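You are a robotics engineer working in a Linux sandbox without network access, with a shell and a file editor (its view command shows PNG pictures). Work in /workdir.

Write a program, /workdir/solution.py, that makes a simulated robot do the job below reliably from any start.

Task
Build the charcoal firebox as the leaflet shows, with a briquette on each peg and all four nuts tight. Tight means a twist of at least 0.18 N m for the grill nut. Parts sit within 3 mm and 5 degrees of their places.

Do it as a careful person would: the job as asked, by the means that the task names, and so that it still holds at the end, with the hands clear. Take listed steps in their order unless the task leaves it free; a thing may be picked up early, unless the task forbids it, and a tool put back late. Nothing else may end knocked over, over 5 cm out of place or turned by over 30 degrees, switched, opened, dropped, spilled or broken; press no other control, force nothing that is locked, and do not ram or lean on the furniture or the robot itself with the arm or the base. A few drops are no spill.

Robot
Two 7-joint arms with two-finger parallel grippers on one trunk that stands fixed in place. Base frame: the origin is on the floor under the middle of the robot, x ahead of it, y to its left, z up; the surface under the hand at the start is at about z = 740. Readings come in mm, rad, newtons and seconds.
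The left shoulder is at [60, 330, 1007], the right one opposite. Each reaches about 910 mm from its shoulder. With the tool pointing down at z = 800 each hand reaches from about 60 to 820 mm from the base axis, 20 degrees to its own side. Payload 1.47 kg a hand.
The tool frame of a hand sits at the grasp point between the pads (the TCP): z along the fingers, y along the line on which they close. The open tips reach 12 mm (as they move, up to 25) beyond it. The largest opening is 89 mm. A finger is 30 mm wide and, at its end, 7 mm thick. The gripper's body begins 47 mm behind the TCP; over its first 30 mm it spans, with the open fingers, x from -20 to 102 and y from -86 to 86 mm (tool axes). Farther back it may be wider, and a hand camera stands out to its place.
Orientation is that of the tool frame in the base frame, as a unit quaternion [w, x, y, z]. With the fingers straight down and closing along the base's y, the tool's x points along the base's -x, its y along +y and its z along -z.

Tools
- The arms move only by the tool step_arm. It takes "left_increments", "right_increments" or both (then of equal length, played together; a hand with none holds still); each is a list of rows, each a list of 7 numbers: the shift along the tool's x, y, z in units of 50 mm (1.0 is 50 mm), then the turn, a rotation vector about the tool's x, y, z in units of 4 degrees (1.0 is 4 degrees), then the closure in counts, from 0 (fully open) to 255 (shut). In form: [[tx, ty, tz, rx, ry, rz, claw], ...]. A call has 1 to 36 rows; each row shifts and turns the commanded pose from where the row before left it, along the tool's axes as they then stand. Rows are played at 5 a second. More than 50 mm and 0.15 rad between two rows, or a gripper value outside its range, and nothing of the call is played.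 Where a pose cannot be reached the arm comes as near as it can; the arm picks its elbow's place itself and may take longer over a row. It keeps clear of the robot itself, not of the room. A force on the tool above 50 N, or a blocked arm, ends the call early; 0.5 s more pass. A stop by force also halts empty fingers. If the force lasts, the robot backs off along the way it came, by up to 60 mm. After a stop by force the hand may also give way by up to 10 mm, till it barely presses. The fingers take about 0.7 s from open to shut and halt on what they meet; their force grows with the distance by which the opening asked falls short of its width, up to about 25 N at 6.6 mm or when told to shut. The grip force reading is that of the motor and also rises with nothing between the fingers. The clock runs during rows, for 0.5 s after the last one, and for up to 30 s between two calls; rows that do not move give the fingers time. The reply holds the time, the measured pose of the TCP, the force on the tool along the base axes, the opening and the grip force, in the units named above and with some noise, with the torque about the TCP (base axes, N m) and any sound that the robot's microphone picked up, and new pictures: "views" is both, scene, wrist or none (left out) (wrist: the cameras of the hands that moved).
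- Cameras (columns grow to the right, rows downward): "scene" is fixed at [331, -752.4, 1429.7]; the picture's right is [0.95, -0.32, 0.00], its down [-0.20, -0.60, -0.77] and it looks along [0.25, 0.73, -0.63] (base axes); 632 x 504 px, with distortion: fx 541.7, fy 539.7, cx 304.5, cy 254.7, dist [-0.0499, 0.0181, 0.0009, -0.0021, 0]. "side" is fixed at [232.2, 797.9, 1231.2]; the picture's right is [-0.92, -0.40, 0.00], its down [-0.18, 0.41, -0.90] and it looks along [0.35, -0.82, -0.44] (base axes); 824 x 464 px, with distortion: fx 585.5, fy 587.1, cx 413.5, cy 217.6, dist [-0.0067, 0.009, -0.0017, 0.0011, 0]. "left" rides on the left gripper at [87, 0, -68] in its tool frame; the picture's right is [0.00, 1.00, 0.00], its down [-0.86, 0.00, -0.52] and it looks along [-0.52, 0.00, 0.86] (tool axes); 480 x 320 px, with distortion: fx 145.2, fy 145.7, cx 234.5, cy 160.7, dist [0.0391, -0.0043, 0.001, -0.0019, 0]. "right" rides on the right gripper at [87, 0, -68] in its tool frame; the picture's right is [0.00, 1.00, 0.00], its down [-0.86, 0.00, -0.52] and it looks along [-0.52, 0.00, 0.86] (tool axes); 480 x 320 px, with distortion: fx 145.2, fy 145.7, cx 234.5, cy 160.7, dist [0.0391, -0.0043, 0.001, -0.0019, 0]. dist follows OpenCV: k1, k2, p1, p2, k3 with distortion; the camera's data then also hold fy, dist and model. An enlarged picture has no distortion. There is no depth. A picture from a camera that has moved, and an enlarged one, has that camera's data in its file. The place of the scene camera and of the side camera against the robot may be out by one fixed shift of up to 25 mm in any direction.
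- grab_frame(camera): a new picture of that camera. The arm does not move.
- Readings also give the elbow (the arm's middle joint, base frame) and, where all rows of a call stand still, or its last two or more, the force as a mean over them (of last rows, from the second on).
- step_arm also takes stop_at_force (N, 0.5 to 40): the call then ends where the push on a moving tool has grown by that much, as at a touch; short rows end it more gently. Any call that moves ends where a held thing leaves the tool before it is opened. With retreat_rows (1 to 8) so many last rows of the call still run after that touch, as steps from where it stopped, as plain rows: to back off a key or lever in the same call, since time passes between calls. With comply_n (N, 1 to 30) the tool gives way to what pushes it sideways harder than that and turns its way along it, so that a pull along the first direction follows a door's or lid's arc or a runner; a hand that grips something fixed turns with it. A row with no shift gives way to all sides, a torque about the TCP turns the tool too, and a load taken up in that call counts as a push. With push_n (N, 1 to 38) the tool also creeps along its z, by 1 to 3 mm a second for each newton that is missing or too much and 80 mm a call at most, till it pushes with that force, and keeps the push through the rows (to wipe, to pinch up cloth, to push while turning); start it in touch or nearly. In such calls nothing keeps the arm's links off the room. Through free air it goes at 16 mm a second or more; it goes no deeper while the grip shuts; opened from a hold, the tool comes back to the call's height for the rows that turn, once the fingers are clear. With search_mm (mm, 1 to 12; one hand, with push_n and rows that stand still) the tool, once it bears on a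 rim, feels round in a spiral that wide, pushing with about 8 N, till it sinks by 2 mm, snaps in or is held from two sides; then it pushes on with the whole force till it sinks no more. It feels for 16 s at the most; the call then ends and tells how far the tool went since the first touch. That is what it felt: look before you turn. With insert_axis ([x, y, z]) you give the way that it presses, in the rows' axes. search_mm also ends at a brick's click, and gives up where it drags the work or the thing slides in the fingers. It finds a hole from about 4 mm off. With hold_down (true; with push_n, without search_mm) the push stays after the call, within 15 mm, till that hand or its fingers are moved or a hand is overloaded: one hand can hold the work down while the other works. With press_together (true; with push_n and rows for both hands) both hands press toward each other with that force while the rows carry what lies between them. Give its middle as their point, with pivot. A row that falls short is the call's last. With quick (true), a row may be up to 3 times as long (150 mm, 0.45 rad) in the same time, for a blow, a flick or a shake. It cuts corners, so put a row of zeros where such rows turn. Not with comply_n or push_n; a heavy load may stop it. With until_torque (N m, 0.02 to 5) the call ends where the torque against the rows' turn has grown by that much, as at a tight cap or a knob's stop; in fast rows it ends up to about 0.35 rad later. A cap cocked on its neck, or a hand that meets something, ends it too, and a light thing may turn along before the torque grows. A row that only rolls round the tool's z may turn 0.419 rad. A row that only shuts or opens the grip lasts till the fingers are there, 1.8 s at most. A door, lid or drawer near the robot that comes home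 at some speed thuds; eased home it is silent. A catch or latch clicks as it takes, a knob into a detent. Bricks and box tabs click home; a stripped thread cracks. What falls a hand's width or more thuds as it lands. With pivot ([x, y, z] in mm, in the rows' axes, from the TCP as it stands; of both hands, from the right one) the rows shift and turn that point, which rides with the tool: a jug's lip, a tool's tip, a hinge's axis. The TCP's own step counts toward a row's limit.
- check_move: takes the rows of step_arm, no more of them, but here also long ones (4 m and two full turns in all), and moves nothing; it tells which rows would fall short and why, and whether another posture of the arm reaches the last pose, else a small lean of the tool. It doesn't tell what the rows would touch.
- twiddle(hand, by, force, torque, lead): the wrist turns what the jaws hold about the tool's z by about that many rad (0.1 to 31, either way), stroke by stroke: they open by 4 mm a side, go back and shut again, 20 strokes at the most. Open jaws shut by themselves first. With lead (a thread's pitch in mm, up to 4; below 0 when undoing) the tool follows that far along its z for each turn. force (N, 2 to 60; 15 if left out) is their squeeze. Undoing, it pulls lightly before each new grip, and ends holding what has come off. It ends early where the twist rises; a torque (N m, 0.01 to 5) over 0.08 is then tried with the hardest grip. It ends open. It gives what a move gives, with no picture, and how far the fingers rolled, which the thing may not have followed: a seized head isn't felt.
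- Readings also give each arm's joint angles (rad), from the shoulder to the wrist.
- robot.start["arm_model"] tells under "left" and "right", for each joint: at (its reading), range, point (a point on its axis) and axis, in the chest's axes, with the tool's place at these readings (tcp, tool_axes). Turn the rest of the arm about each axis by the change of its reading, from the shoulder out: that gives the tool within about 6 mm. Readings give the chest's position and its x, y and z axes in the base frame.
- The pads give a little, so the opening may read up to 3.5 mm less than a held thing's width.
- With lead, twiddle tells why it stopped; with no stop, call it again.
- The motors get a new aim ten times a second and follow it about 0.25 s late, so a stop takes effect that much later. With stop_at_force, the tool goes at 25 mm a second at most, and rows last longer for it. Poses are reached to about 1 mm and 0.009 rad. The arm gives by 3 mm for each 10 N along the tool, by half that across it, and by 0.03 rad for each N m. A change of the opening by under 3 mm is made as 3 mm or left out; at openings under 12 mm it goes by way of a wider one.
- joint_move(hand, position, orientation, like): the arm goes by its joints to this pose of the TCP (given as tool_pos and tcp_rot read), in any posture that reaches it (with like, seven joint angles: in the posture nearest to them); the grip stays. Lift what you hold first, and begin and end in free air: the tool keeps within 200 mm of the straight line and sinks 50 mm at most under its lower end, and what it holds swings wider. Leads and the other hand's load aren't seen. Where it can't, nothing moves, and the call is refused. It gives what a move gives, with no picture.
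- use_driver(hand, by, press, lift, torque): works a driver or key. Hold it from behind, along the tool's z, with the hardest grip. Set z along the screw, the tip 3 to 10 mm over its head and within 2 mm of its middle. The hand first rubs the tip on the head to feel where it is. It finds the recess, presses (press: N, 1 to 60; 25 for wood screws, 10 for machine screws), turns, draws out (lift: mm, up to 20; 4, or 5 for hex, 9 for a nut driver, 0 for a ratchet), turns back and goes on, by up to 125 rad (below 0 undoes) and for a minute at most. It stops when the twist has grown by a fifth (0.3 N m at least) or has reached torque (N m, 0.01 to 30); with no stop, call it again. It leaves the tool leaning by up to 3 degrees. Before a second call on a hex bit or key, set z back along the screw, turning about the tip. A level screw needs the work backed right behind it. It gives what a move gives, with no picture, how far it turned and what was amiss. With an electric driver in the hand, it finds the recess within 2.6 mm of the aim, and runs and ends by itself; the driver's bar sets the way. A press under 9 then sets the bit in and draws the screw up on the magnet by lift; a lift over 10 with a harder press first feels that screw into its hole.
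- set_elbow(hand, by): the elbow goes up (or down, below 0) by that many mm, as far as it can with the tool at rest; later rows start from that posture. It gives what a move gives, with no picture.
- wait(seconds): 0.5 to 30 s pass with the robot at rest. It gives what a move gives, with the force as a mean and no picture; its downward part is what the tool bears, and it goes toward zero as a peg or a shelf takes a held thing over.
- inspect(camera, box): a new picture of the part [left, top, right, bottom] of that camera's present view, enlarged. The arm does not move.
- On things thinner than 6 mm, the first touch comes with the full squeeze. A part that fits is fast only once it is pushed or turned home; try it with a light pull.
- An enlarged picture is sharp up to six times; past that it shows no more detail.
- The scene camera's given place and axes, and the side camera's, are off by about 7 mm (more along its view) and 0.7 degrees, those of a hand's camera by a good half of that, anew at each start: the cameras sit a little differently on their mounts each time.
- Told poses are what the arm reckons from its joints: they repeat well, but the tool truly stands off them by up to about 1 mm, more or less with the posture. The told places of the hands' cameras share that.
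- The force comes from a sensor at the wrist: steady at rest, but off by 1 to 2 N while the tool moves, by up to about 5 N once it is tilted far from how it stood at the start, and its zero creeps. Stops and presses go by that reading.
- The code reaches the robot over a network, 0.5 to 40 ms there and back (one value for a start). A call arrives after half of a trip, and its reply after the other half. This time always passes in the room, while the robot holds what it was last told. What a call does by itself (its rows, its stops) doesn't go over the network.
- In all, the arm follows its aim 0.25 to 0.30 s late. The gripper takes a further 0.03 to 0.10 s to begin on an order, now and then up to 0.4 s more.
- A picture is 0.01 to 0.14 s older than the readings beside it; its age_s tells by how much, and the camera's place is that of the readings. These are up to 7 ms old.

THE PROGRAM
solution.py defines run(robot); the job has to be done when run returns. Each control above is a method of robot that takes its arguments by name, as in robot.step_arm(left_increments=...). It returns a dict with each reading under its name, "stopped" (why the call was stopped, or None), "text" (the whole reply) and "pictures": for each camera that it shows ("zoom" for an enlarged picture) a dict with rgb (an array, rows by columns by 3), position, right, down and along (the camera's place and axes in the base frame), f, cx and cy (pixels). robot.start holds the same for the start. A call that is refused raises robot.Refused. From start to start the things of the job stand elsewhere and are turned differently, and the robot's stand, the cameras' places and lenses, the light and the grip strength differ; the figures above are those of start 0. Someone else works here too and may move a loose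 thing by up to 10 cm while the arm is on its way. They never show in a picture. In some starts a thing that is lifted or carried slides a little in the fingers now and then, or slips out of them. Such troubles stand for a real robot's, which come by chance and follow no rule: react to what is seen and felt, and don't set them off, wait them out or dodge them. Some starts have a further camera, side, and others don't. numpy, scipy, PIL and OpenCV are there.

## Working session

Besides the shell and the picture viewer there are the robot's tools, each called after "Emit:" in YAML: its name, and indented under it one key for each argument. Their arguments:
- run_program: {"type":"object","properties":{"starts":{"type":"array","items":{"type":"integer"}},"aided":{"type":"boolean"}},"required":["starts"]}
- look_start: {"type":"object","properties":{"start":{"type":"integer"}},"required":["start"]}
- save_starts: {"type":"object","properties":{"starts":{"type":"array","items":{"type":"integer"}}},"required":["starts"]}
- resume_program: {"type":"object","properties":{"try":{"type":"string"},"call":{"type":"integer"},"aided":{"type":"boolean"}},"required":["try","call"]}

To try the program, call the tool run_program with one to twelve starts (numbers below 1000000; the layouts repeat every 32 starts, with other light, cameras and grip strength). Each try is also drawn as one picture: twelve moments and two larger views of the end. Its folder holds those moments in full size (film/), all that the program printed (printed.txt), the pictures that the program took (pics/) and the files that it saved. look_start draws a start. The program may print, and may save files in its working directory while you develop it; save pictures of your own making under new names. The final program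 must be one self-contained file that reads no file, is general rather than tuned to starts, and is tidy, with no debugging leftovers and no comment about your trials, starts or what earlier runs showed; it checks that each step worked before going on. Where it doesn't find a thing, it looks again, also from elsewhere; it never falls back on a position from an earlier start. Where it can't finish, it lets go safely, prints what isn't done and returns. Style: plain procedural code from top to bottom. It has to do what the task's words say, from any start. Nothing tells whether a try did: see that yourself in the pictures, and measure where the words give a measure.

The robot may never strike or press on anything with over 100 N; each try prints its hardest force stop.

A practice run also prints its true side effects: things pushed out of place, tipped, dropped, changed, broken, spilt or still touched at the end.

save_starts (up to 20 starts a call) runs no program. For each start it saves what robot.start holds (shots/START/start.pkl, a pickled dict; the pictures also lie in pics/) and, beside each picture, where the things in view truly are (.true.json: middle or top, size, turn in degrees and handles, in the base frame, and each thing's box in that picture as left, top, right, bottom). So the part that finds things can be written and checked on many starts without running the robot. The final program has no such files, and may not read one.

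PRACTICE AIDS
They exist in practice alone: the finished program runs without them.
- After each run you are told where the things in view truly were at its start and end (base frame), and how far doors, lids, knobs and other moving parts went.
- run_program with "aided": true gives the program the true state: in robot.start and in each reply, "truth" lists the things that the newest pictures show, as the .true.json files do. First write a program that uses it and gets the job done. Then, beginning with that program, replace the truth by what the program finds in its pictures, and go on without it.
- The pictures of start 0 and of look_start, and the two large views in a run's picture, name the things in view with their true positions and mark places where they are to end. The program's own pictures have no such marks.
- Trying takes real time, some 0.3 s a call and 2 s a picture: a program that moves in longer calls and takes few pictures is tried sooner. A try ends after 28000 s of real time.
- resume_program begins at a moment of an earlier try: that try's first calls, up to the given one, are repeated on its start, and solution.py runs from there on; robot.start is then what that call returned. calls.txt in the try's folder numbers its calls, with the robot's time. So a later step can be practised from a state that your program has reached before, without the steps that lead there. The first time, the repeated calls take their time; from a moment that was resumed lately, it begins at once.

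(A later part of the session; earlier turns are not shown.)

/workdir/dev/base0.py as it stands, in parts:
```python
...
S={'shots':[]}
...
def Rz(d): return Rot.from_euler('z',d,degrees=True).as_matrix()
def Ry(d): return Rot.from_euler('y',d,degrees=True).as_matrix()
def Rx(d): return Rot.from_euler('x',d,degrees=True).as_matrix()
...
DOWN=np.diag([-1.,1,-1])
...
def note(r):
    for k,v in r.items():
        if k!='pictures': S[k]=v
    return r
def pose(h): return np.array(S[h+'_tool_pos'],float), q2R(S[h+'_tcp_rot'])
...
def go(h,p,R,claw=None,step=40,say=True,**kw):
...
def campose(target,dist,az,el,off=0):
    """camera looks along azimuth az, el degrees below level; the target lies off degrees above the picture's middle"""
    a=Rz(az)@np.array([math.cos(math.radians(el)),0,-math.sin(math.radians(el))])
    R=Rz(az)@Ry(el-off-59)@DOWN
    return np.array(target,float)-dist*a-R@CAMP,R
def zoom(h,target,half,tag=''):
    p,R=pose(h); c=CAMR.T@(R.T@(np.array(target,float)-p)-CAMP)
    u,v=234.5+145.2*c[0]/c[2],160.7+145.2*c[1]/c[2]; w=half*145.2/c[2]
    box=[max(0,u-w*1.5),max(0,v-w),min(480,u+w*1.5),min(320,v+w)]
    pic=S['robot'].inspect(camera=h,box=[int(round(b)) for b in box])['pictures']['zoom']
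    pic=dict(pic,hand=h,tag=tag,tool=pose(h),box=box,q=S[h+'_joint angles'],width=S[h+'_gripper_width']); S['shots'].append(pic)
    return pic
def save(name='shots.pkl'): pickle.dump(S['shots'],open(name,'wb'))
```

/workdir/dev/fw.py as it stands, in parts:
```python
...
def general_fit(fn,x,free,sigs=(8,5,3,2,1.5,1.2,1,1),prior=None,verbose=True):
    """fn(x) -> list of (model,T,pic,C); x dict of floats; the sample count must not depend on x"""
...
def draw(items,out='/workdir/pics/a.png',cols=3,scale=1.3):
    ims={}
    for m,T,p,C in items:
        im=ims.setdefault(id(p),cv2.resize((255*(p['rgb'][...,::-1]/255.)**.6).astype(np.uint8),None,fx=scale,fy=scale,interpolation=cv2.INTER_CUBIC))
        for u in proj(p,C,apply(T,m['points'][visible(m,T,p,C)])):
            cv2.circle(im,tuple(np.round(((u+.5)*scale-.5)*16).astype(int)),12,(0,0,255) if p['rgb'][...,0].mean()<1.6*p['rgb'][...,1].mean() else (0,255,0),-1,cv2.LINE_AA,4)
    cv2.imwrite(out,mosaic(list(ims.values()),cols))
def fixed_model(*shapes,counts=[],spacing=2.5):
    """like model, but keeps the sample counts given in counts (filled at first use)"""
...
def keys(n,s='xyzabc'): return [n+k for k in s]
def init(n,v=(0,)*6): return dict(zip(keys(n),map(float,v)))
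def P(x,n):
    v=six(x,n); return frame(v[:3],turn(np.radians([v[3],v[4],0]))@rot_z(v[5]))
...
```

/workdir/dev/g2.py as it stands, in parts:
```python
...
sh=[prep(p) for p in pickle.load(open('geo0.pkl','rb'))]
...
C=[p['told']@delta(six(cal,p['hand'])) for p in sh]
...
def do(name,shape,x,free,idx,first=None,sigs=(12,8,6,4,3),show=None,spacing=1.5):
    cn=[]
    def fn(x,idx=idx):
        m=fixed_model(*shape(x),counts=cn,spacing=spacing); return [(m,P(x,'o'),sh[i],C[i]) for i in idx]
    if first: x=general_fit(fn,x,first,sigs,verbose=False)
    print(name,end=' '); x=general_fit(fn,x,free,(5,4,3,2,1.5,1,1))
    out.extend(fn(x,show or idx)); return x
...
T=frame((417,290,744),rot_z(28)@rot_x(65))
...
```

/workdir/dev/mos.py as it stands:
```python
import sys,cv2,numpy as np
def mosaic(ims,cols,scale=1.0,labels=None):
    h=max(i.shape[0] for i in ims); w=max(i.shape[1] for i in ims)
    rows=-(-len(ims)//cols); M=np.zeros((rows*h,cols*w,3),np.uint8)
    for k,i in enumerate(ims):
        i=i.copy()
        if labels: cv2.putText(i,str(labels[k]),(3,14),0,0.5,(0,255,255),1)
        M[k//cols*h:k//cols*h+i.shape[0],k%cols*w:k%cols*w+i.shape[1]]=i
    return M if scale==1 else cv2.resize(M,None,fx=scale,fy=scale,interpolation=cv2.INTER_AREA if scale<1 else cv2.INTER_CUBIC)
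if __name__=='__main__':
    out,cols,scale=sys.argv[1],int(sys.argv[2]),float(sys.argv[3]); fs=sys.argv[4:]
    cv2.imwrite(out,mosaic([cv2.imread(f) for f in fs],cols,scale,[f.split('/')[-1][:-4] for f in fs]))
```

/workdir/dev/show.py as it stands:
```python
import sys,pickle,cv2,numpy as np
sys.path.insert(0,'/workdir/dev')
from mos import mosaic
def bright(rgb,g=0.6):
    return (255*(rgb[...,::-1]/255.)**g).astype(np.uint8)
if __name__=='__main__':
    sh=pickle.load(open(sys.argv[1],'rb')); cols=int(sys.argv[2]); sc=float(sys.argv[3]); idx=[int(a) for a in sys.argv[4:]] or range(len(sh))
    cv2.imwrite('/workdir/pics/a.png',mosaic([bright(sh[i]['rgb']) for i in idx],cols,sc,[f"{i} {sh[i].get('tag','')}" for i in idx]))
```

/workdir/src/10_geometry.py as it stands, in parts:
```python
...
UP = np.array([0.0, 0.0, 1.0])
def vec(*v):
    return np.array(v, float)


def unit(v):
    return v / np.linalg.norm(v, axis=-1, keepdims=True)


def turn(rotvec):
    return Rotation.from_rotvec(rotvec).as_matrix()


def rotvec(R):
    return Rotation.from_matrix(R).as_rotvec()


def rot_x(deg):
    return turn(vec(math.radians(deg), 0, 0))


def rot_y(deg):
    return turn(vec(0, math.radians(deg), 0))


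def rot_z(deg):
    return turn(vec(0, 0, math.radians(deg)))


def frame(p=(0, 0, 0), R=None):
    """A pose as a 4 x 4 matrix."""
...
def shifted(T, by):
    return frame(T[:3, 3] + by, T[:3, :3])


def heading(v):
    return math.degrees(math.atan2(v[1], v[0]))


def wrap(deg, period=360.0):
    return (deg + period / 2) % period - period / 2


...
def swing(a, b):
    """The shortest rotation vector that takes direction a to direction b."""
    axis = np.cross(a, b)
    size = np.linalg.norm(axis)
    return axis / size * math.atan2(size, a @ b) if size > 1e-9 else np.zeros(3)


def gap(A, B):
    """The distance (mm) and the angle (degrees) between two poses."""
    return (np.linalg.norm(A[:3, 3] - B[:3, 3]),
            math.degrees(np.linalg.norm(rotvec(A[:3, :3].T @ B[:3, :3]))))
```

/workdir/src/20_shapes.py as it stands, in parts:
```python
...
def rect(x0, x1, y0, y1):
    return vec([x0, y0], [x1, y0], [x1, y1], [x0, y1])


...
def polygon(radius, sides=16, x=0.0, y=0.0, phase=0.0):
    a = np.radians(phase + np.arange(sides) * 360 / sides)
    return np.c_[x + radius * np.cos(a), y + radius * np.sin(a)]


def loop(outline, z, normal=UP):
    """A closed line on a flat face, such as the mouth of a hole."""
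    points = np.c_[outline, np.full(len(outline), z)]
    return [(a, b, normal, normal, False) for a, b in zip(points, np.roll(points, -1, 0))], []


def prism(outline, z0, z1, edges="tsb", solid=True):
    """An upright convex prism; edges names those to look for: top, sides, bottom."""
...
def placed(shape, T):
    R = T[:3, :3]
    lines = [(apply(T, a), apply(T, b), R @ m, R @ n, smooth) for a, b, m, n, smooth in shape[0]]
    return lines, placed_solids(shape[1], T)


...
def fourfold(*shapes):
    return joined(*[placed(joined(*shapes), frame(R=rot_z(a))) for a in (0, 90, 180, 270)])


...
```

View /workdir/pics/a.png

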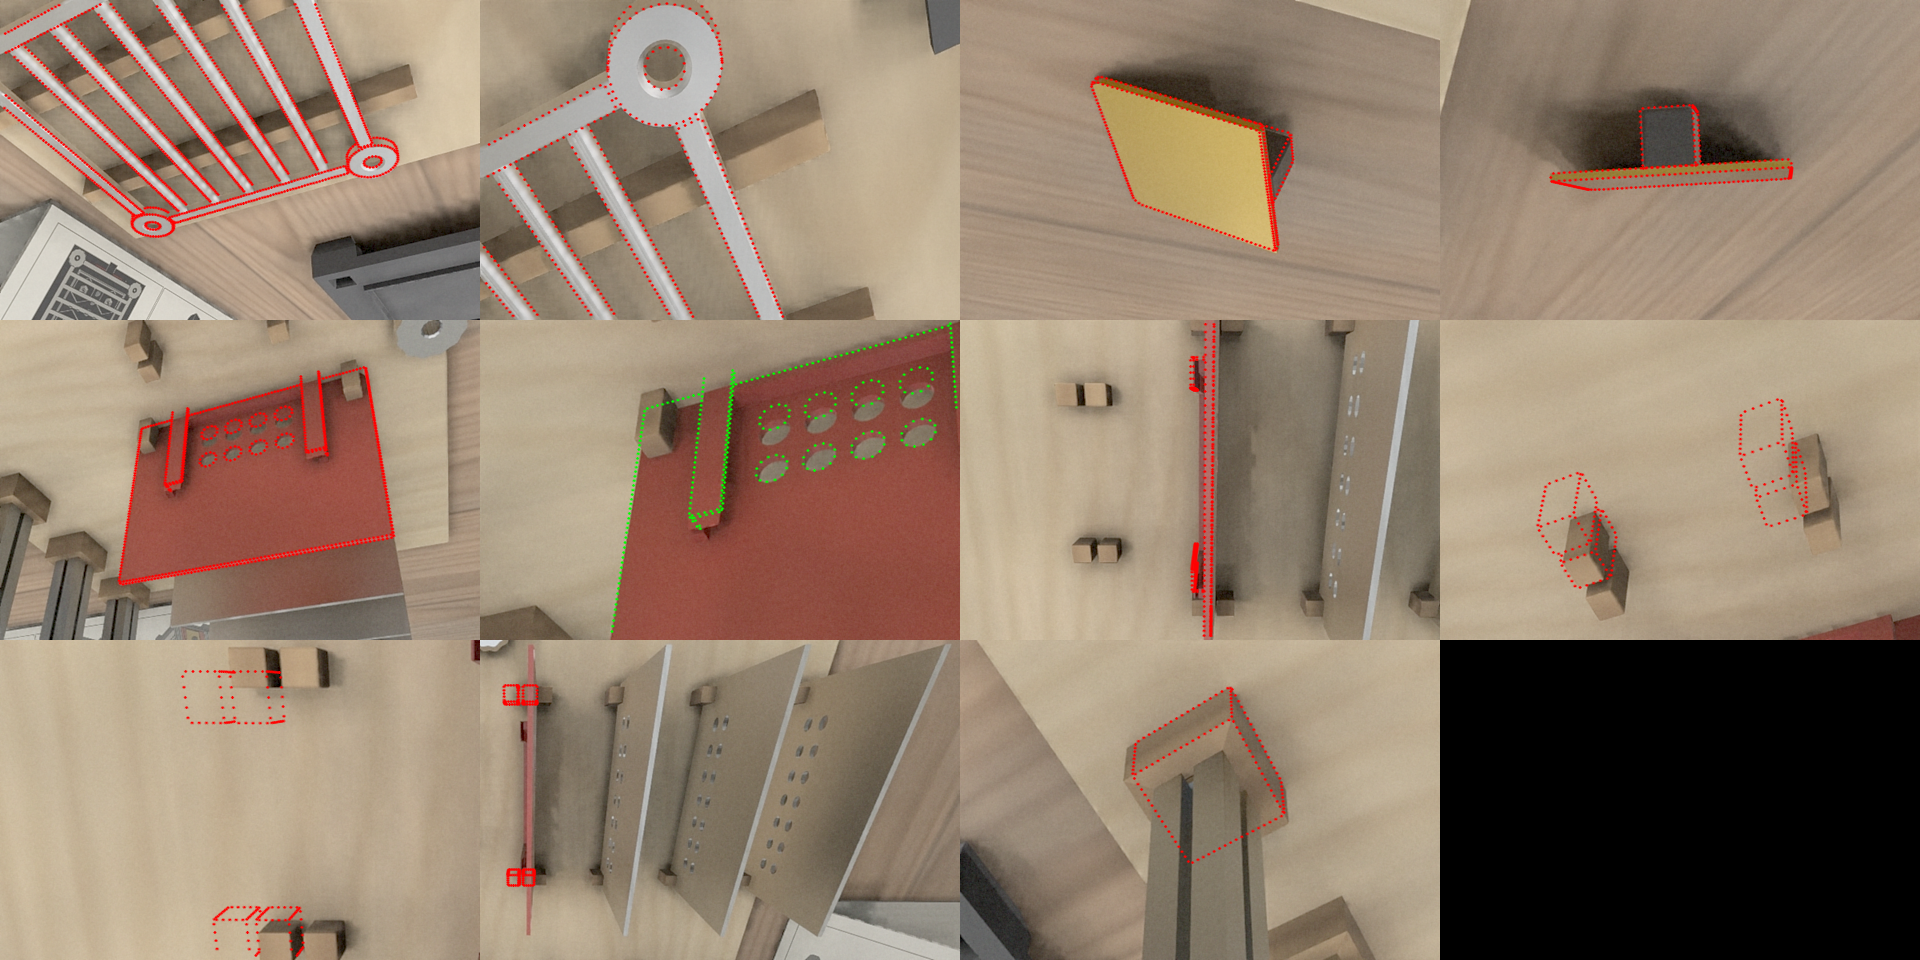

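```bash
cd /workdir
cat > dev/t4.py <<'E'
def tip(w): return 12+math.sqrt(55**2-(w/2-9)**2)-42
def run(robot):
    S['robot']=robot; note(robot.start)
    def view(h,t,d,az,el,off,zs,tag):
        p,R=campose(t,d,az,el,off); go(h,p,R,say=False); robot.wait(seconds=.5)
        for tt,half in zs: zoom(h,t if tt is None else tt,half,tag)
    def claw(h,w):
        c=255 if w<=0 else round((88.8-w)/.35); S[h+'claw']=c
        r=note(robot.step_arm(**{h+'_increments':[[0]*6+[c]]})); return r
    def weigh(h): return np.array(robot.wait(seconds=1)[h+'_wrist_force'])
    def pick(h,p,yaw,w,name,up=100):
        R=Rz(yaw)@DOWN; p=np.array(p,float)
        go(h,[*pose(h)[0][:2],1000],pose(h)[1],say=False)
        go(h,[p[0],p[1],980],R,claw=round((88.8-w)/.35),say=False); go(h,p+[0,0,30],R,say=False); go(h,p,R,step=10,stop_at_force=8,say=False); f0=weigh(h)
        r=claw(h,0); print(name,'w',r[h+'_gripper_width'],'gf',r[h+'_gripper_force'],'F',r[h+'_wrist_force'],'at',pose(h)[0])
        r=go(h,p+[0,0,8],R,step=4,say=False); print('  lifting',r[h+'_wrist_force'])
        go(h,p+[0,0,30],R,step=10,say=False); print('  weight',np.round(weigh(h)-f0,1))
        go(h,[p[0],p[1],980],R,say=False); zoom(h,pose(h)[0]+[0,0,-30],70,name+' own')
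        return p,R
    def back(h,p,R,w):
        go(h,[p[0],p[1],980],R,say=False); go(h,p+[0,0,25],R,say=False); r=go(h,p+[0,0,1],R,step=5,stop_at_force=6,say=False); print('  back',r['stopped'] and 'stop',pose(h)[0]-p); claw(h,w); go(h,[p[0],p[1],980],R,say=False)
    go('right',[400,-350,1000],Rz(-180)@DOWN,say=False)
    H=[638,14,755]
    view('left',H,330,300,32,-5,[(None,65)],'hearthside')
    go('left',[400,300,1000],Rz(180)@DOWN,say=False)
    view('right',H,300,30,30,-5,[(None,65)],'hearthside')
    go('right',[400,-300,1000],Rz(-180)@DOWN,say=False)
    X=np.array([430,0,1000.])
    # left hand parts
    p,R=pick('left',[580,155,830+tip(18)],180,34,'post')
    go('left',X,R,say=False); 
    view('right',X+[0,0,-90],200,90,-12,-15,[(None,25),(X+[0,0,-50],75)],'post')
    go('right',[400,-300,1000],Rz(-180)@DOWN,say=False); back('left',p,R,30)
    p,R=pick('left',[622.5,305,816+tip(2)],90,20,'front')
    go('left',X,Rz(180)@DOWN,say=False); 
    view('right',X+[0,0,-55],220,90,0,0,[(None,60),(X+[31,0,-45],25)],'front')
    go('left',X,Rz(225)@DOWN,say=False); 
    view('right',X+[0,0,-45],200,90,35,0,[(None,60),(X+[22,22,-45],20)],'front')
    go('left',X,Rz(260)@DOWN,say=False); 
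    view('right',X+[0,0,-45],200,90,10,0,[(None,55),(X+[0,-31,-45],20)],'front')
    go('right',[400,-300,1000],Rz(-180)@DOWN,say=False); back('left',p,R,20)
    p,R=pick('left',[445.5,30.3,742+tip(26)],180,44,'nut')
    go('left',X,Ry(0)@Rx(-50)@R,say=False); 
    view('right',X+[0,-15,-12],200,90,-10,-15,[(None,25)],'nut')
    go('right',[400,-300,1000],Rz(-180)@DOWN,say=False); back('left',p,R,40)
    go('left',[400,300,1000],Rz(180)@DOWN,say=False)
    for name,q,yaw,w,hw,dz in (('briq',[483,-385,770+tip(33)],53.4+90,50,35,-35),('grate',[539,-289,762+tip(79)],-94-45,88.8,60,-25),('grill',[697.5,-218.2,756+tip(43)],-3.8-90,51,80,-20),('pan',[501.1-44*math.cos(math.radians(5.6)),-136.7-44*math.sin(math.radians(5.6)),754+tip(2)],5.6-90,20,70,-25)):
        p,R=pick('right',q,yaw,w,name)
        go('right',X,Rx(35)@R,say=False); t=X+Rx(35)@np.array([44*(name=='pan'),0,dz])
        view('left',t,230,270,-5,-10,[(None,hw)]+[(t+Rx(35)@R@np.array(o),22) for o in {'grate':[(0,56,0),(56,0,0)],'grill':[(60,60,0)]}.get(name,[])],name)
        go('left',[400,300,1000],Rz(180)@DOWN,say=False); back('right',p,R,w)
    save()
E
cat dev/base0.py dev/t4.py > solution.py
```

```text
(no output)
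```

Emit:
run_program:
  starts: [0]

```text
start 0: the program ran to its end; ended at 299 s after 173 calls; force stops 0; side effects: none; picture: runs/007_start0/film.png
truly, at the start (base frame, mm): cast iron hearth middle [638.0, 14.0, 755.0], turned 178.0 degrees; corner post middle [580.0, 155.0, 810.0], turned -90.0 degrees; corner post middle [642.0, 155.0, 810.0], turned -90.0 degrees; corner post middle [704.0, 155.0, 810.0], turned -90.0 degrees; corner post middle [766.0, 155.0, 810.0], turned -90.0 degrees; side panel middle [672.0, 305.0, 792.0], turned -90.0 degrees; side panel middle [720.0, 305.0, 792.0], turned -90.0 degrees; side panel middle [767.0, 305.0, 792.0], turned -90.0 degrees; front panel middle [621.0, 305.0, 792.0], turned -90.0 degrees; draft slide middle [417.0, 290.0, 744.0], turned 28.0 degrees; ash pan middle [501.0, -136.0, 756.0], turned -84.0 degrees; fire grate middle [539.0, -289.0, 766.0], turned -94.0 degrees; hex briquette middle [483.0, -385.0, 768.0], turned 53.0 degrees; hex briquette middle [590.0, -388.0, 768.0], turned -94.0 degrees; hex briquette middle [735.0, -402.0, 768.0], turned 142.0 degrees; hex briquette middle [629.0, -326.0, 768.0], turned 108.0 degrees
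truly, at the end (base frame, mm): cast iron hearth middle [638.0, 14.0, 755.0], turned 178.0 degrees; corner post middle [580.0, 155.0, 810.0], turned -85.0 degrees; corner post middle [642.0, 155.0, 810.0], turned -90.0 degrees; corner post middle [704.0, 155.0, 810.0], turned -90.0 degrees; corner post middle [766.0, 155.0, 810.0], turned -90.0 degrees; side panel middle [671.0, 305.0, 792.0], turned -90.0 degrees; side panel middle [719.0, 305.0, 792.0], turned -90.0 degrees; side panel middle [767.0, 305.0, 792.0], turned -90.0 degrees; front panel middle [576.0, 305.0, 767.0], turned -90.0 degrees; draft slide middle [417.0, 290.0, 744.0], turned 28.0 degrees; ash pan middle [501.0, -134.0, 756.0], turned -84.0 degrees; fire grate middle [539.0, -288.0, 766.0], turned -94.0 degrees; hex briquette middle [484.0, -385.0, 768.0], turned 54.0 degrees; hex briquette middle [590.0, -388.0, 768.0], turned -94.0 degrees; hex briquette middle [735.0, -402.0, 768.0], turned 142.0 degrees; hex briquette middle [629.0, -326.0, 768.0], turned 108.0 degrees
post w 18.0 gf 24.8 F [0.0, -0.3, -0.1] at [580.2 155.  855.2]
  lifting [-0.2, -0.6, 0.4]
  weight [-0.1  0.7 -1.8]
  back stop [ 0.  -0.6 25.2]
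front w 2.0 gf 21.8 F [2.6, 0.7, 0.4] at [622.8 305.5 839.8]
  lifting [3.2, 0.1, -2.3]
  weight [ 0.3 -0.2 -1.8]
  back stop [ 1.3         0.2        15.18492856]
nut w 25.2 gf 24.9 F [-0.2, 0.2, 0.8] at [445.8  30.1 766.7]
  lifting [-0.3, 0.0, -0.5]
  weight [ 0.4  0.  -0.8]
  back None [0.4        0.3        0.74564739]
briq w 32.8 gf 25.1 F [-0.1, 0.3, 0.2] at [ 482.2 -384.4  794.2]
  lifting [-0.2, 0.2, -0.4]
  weight [-0.1  0.  -0.7]
  back None [-0.3         0.          1.81376321]
grate w 78.8 gf 24.9 F [-0.7, 1.1, 2.3] at [ 538.9 -289.3  778. ]
  lifting [0.0, 0.5, -2.7]
  weight [ 0.2  0.  -2.9]
  back None [0.3        0.1        1.73156109]
grill w 42.8 gf 25.2 F [-0.9, -0.2, 3.1] at [ 697.2 -218.2  780.5]
  lifting [-0.1, 0.2, -2.6]
  weight [-0.7  0.8 -4.5]
  back None [-0.2        -1.1         1.13928679]
pan w 2.4 gf 21.5 F [0.0, 0.4, 0.2] at [ 457.  -141.3  777.2]
  lifting [-0.1, 0.0, -1.5]
  weight [ 0.   0.1 -1.4]
  back None [-0.1099944   1.09364759  2.38492856]
```

```bash
cd /workdir; d=$(ls -d runs/* | tail -1); cp $d/shots.pkl dev/geo1.pkl; python3 dev/show.py dev/geo1.pkl 5 0.8
```

```text
(no output)
```

View /workdir/pics/a.png

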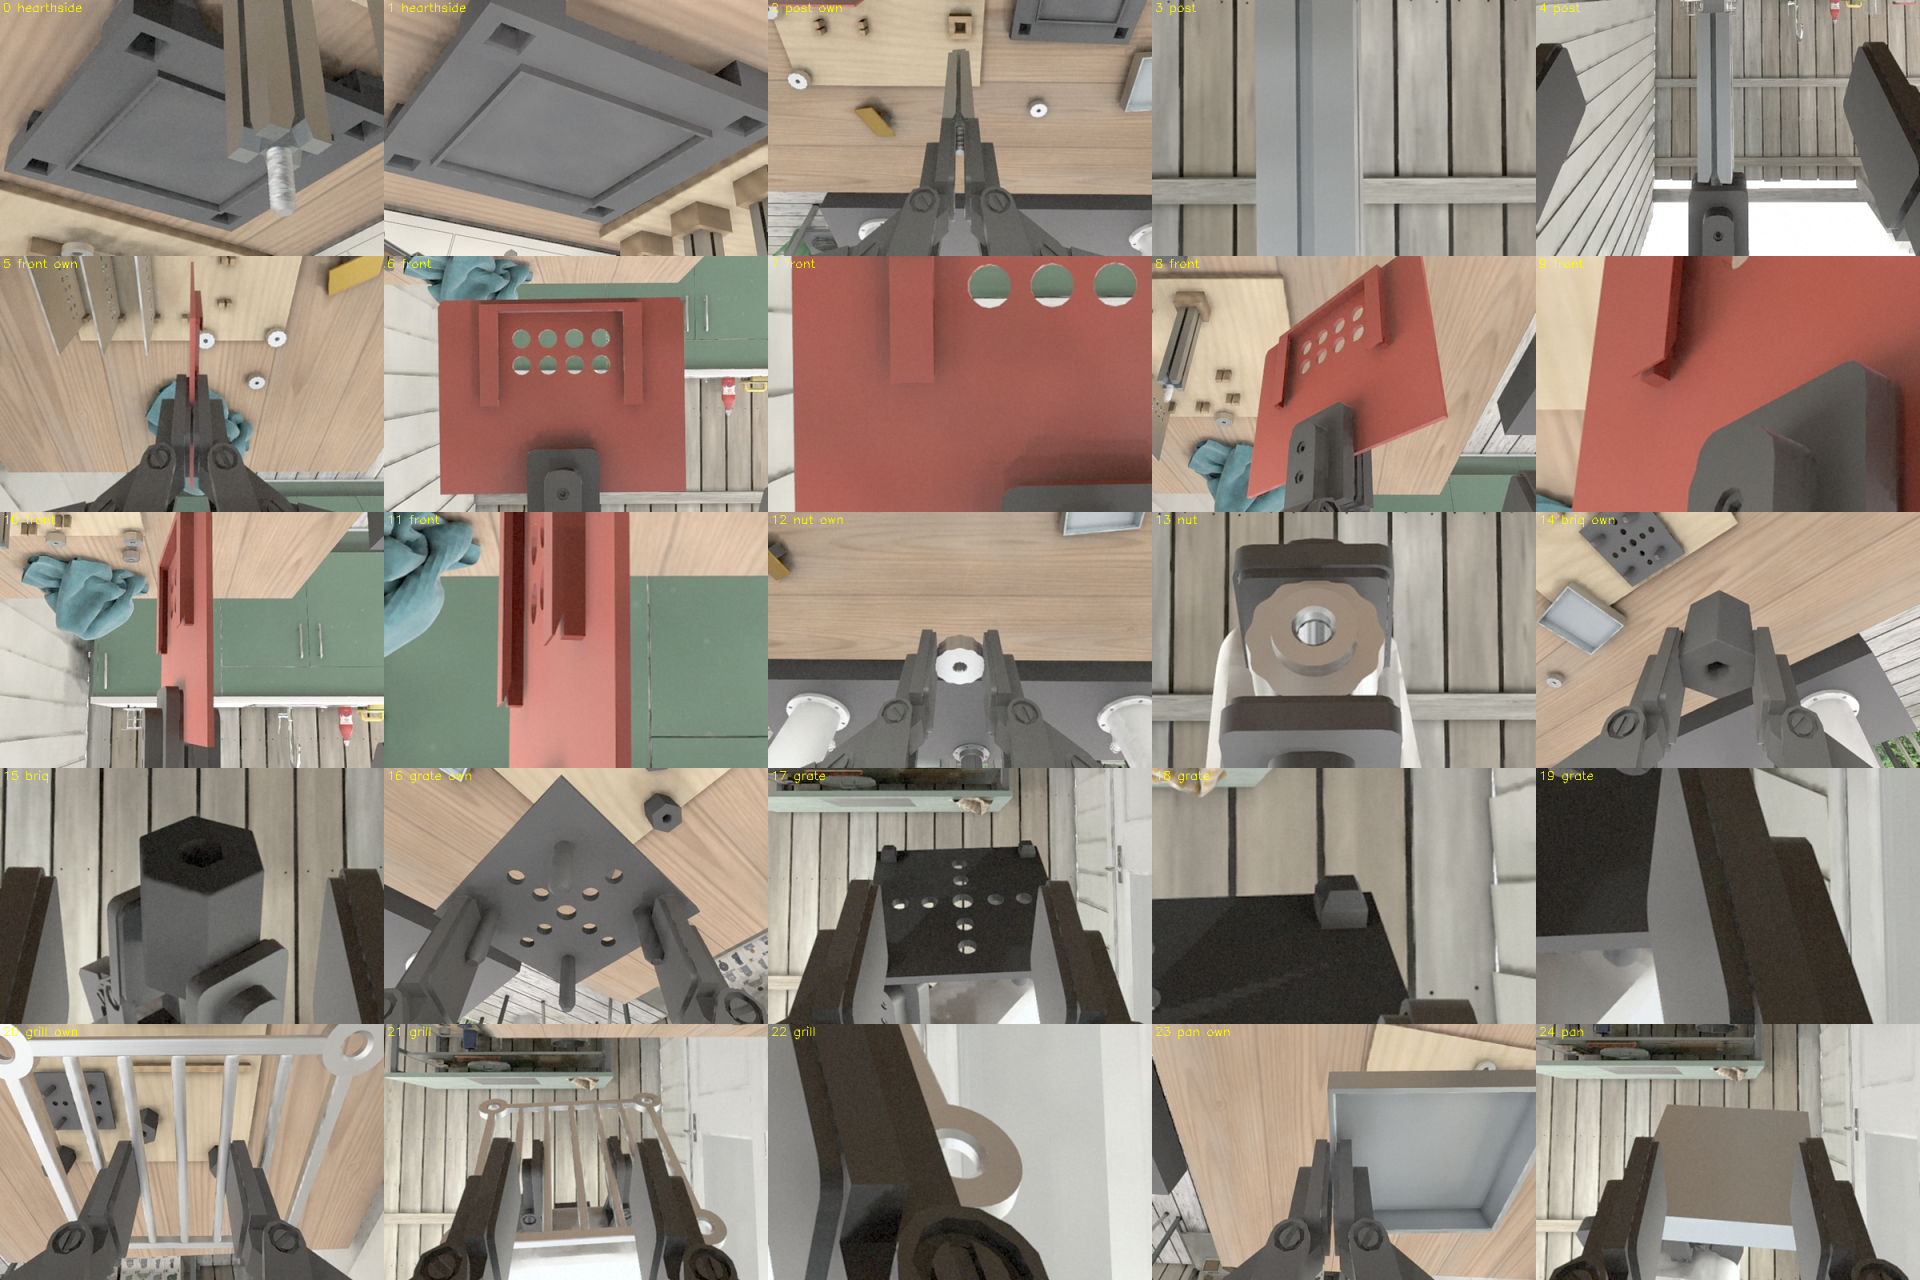

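```bash
cd /workdir/dev; sed -n '1,12p' g2.py | sed 's/geo0/geo1/' > g4.py; cat >> g4.py <<'E'
def Tl(i): return frame(*sh[i]['tool'])
def ini(T):
    z=T[:3,2]; s=swing(UP,z); Y=turn(-s)@T[:3,:3]; return init('o',(*T[:3,3],*np.degrees(s[:2]),heading(Y[:,0])))
post=lambda x:[fourfold(prism(rect(3.35,9,3.35,9),14,104,'t'),prism(rect(1.5,9,1.5,9),x['b'],101,'sb')),prism(polygon(3),104,120,'s'),loop(polygon(2),120)]
for z in (-105,-115,-125,-130):
    do('post',post,{**ini(frame(Tl(2)[:3,3]+[0,0,z])),'b':14},keys('o'),(2,),keys('o','xyz'),show=(2,)); 
out=out[1::2]
def front(x):
    r=[placed(prism(vec([-54,0],[54,0],[55.5,1.5],[55.5,88],[-55.5,88],[-55.5,1.5]),-1,1),frame(R=rot_x(90)))]
    for s in (-1,1):
        r.append(prism(rect(*sorted((s*x['ri'],s*x['ro'])),-x['lo'],-x['li']),x['rb'],x['rh'],'ts'))
        r.append(prism(rect(*sorted((s*x['wi'],s*x['ro'])),-x['li'],-1),x['rb'],x['rh'],'ts'))
    r.append(prism(rect(-x['ro'],x['ro'],-x['lo'],-1),x['rb'],x['le'],'tb'))
    for i in (-1.5,-.5,.5,1.5):
        for z in (x['h0'],x['h1']): r.append(placed(loop(polygon(x['hr'],12,i*x['hs'],z),1),frame(R=rot_x(90))))
    return r
base={'ri':27.7,'ro':35.7,'li':4,'lo':6,'wi':33,'rh':49,'rb':2,'le':8,'h0':19,'h1':31,'hr':4,'hs':12}
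cn=[]; G={(6,7):0,(8,9):45,(10,11):80}
x=dict(base)
for n,(k,yaw) in enumerate(G.items()): x.update(init('p%d'%n,(430,0,1000-24-68,0,0,yaw)))
def fn(x):
    m=fixed_model(*front(x),counts=cn,spacing=1.5); return [(m,P(x,'p%d'%n),sh[i],C[i]) for n,k in enumerate(G) for i in k]
pk=sum((keys('p%d'%n) for n in range(3)),[])
x=general_fit(fn,x,sum((keys('p%d'%n,'xyz') for n in range(3)),[]),(15,10,8,5,4),verbose=False)
x=general_fit(fn,x,pk,(5,4,3),verbose=False)
x=general_fit(fn,x,pk+list(base),(5,4,3,2,1.5,1,1))
draw(out+fn(x),cols=3,scale=1.3)
E
python3 g4.py
```

```text
post rms px 0.30 n 704 w 0.57 ox=578.08(0.7) oy=157.22 oz=881.21(0.7) oa=0.30 ob=4.39(0.7) oc=0.12
post rms px 0.28 n 702 w 0.61 ox=578.46(0.8) oy=157.23 oz=870.63(0.8) oa=0.26 ob=3.16(0.8) oc=0.41
post rms px 0.24 n 704 w 0.66 ox=581.49(1.1) oy=157.14 oz=853.11(0.8) oa=0.09 ob=-0.48(0.9) oc=0.23
post rms px 0.25 n 702 w 0.69 ox=582.56(0.5) oy=157.18 oz=844.73(0.8) oa=0.12 ob=-1.21(0.4) oc=0.36
rms px 0.25 n 2687 w 0.63 p0x=432.36 p0y=-0.05 p0z=907.65 p0a=0.16 p0b=-0.32 p0c=0.22 p1x=430.96 p1y=-0.68 p1z=908.93 p1a=-0.34 p1b=0.18 p1c=45.06 p2x=430.00 p2y=0.43 p2z=909.12 p2a=0.35 p2b=0.22 p2c=79.58 ri=27.76 ro=35.92 li=4.16 lo=5.97 wi=32.68 rh=48.05 rb=0.99 le=6.03 h0=17.93 h1=30.01 hr=4.27 hs=11.95
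```

View /workdir/pics/a.png

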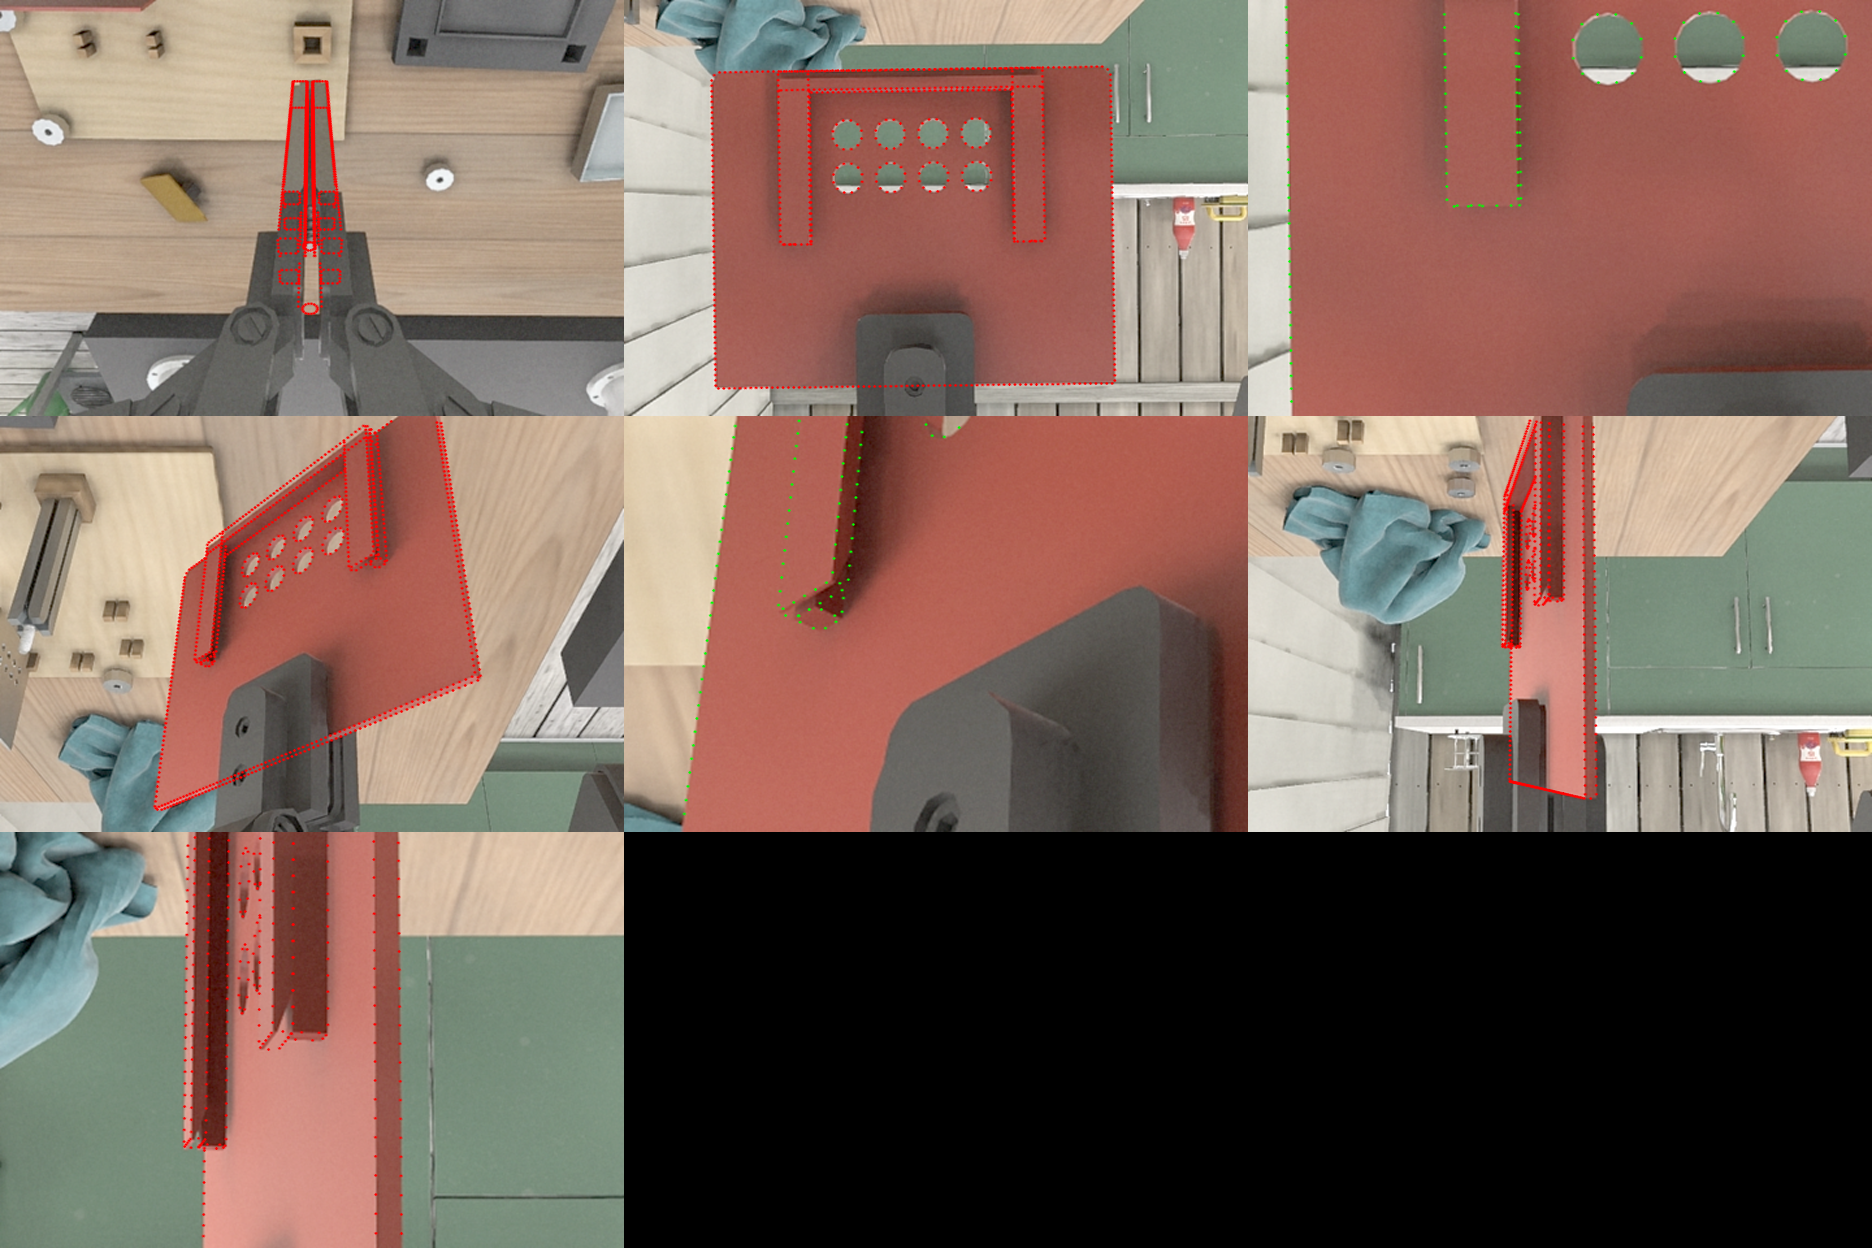

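```bash
cd /workdir
cat > src/00_head.py <<'E'
"""Builds the charcoal firebox in the leaflet's order. Lengths are in mm, angles in degrees.

Every part is found by fitting a model of its edges to pictures of the hand cameras, is measured
again in the fingers just before it goes in, and is looked at once more after it is let go.
"""
import itertools
import math

import cv2
import numpy as np
from scipy.spatial.transform import Rotation

E
cat > src/40_arms.py <<'E'
# ---------------------------------------------------------------- arms

HANDS = ("left", "right")
OTHER = {"left": "right", "right": "left"}
DOWN = np.diag([-1.0, 1.0, -1.0])
WRIST_BACK, WRIST_OFFSET, ARM_LENGTH = 247.0, 76.0, 648.8
FULL_OPENING = 88.8

LINK = {}      # the robot and its shoulders
READING = {}   # the newest readings
CLAW = {}      # the closure last asked of each hand


def command(name, **arguments):
    reply = getattr(LINK["robot"], name)(**arguments)
    READING.update({key: value for key, value in reply.items() if key != "pictures"})
    return reply


def tool(hand):
    w, x, y, z = READING[hand + "_tcp_rot"]
    return frame(READING[hand + "_tool_pos"], Rotation.from_quat([x, y, z, w]).as_matrix())


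def opening(hand):
    return READING[hand + "_gripper_width"]


def force(hand):
    return vec(*READING[hand + "_wrist_force"])


def downward(yaw):
    """The tool pointing down; at yaw 0 its camera is on the robot's side."""
    return rot_z(yaw) @ DOWN


def wrist(hand, T):
    return T[:3, 3] - WRIST_BACK * T[:3, 2] - LINK[hand]


def spare_reach(hand, T):
    """How much farther the arm could stretch at this pose."""
    w = wrist(hand, T)
    along = w @ T[:3, 2]
    return ARM_LENGTH - math.hypot(along, math.sqrt(max(w @ w - along ** 2, 0)) - WRIST_OFFSET)


def within_reach(hand, T, spare=4.0):
    """The pose, drawn toward the shoulder as far as the arm needs."""
    for _ in range(4):
        short = spare - spare_reach(hand, T)
        if short > 0:
            T = shifted(T, -short * unit(wrist(hand, T) * [1, 1, 0]))
    return T


def lean_and_roll(hand, T):
    """The tool's lean from the vertical, and the last joint's angle counted from its stop."""
    lean = swing(-UP, T[:3, 2])
    yaw = heading((turn(-lean) @ T[:3, :3] @ DOWN)[:, 0])
    return lean, (yaw - heading(wrist(hand, T))) % 360


def can_reach(hand, T, spare=6.0):
    return spare_reach(hand, T) >= spare and 25 < lean_and_roll(hand, T)[1] < 335


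def line(hand, A, B, step=40.0, present=False):
    """Poses along a straight line, turning the way that keeps the last joint off its stop."""
    (lean_a, roll_a), (lean_b, roll_b) = lean_and_roll(hand, A), lean_and_roll(hand, B)
    if present:
        joint = 180 + math.degrees(READING[hand + "_joint angles"][6]) * (1 if hand == "left" else -1)
        roll_a = joint + wrap(roll_a - joint)
    yaw_a, yaw_b = roll_a + heading(wrist(hand, A)), roll_b + heading(wrist(hand, B))
    if gap(A, B)[1] < 15:
        yaw_b = yaw_a + wrap(yaw_b - yaw_a)
    angle = math.hypot(yaw_b - yaw_a, math.degrees(np.linalg.norm(lean_b - lean_a)))
    count = max(1, math.ceil(gap(A, B)[0] / step), math.ceil(angle / 7.8))
    return [within_reach(hand, frame(A[:3, 3] + s * (B[:3, 3] - A[:3, 3]),
                                     turn(lean_a + s * (lean_b - lean_a))
                                     @ downward(yaw_a + s * (yaw_b - yaw_a))), 2.0)
            for s in np.arange(1, count + 1) / count]


def rows_along(start, poses, claw):
    rows = []
    for T in poses:
        distance, angle = gap(start, T)
        parts = max(1, math.ceil(distance / 49), math.ceil(angle / 8.5))
        shift, twist = (T[:3, 3] - start[:3, 3]) / parts, rotvec(start[:3, :3].T @ T[:3, :3]) / parts
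        for k in range(parts):
            R = start[:3, :3] @ turn(k * twist)
            rows.append([*map(float, R.T @ shift / 50), *map(float, np.degrees(twist) / 4), claw])
        start = T
    return rows


def still(hand, count=1):
    return [[0.0] * 6 + [CLAW[hand]] for _ in range(count)]


def play(paths, **options):
    """Takes one hand or both through lists of poses; returns why that was stopped, or None."""
    rows = {hand: rows_along(tool(hand), poses, CLAW[hand]) for hand, poses in paths.items()}
    length = max(len(r) for r in rows.values())
    rows = {hand: r + still(hand, length - len(r)) for hand, r in rows.items()}
    for first in range(0, length, 36):
        reply = command("step_arm", **{h + "_increments": r[first:first + 36] for h, r in rows.items()},
                        **options)
        if reply["stopped"]:
            return reply["stopped"]
    return None


E
cat > dev/t5.py <<'E'
import pickle
CAMERA = frame((87, 0, -68), np.array([[0, -0.8572, -0.515], [1, 0, 0], [0, -0.515, 0.8572]]))
def run(robot):
    LINK.update(robot=robot,left=vec(60,330,1007),right=vec(60,-330,1007)); READING.update(robot.start); CLAW.update(left=0,right=0)
    shots=[]
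    R=rot_y(-16)@downward(180)
    for L,Rr in (((520,480),(540,-40)),((520,230),(560,-370)),((700,330),(720,-290))):
        G={h:frame(vec(*xy,1140)-R@CAMERA[:3,3],R) for h,xy in (('left',L),('right',Rr))}
        paths={h:line(h,tool(h),G[h],45,True) for h in HANDS}
        s=play({h:p+p[-1:] for h,p in paths.items()})
        print(s,READING['t'],[np.round(gap(tool(h),G[h]),1) for h in HANDS])
        for h in HANDS:
            p=robot.inspect(camera=h,box=[115,35,355,195])['pictures']['zoom']
            shots.append(dict(p,hand=h,tool=tool(h)))
    pickle.dump(shots,open('survey.pkl','wb'))
E
cat src/00_head.py src/10_geometry.py src/40_arms.py dev/t5.py > solution.py
```

```text
(no output)
```

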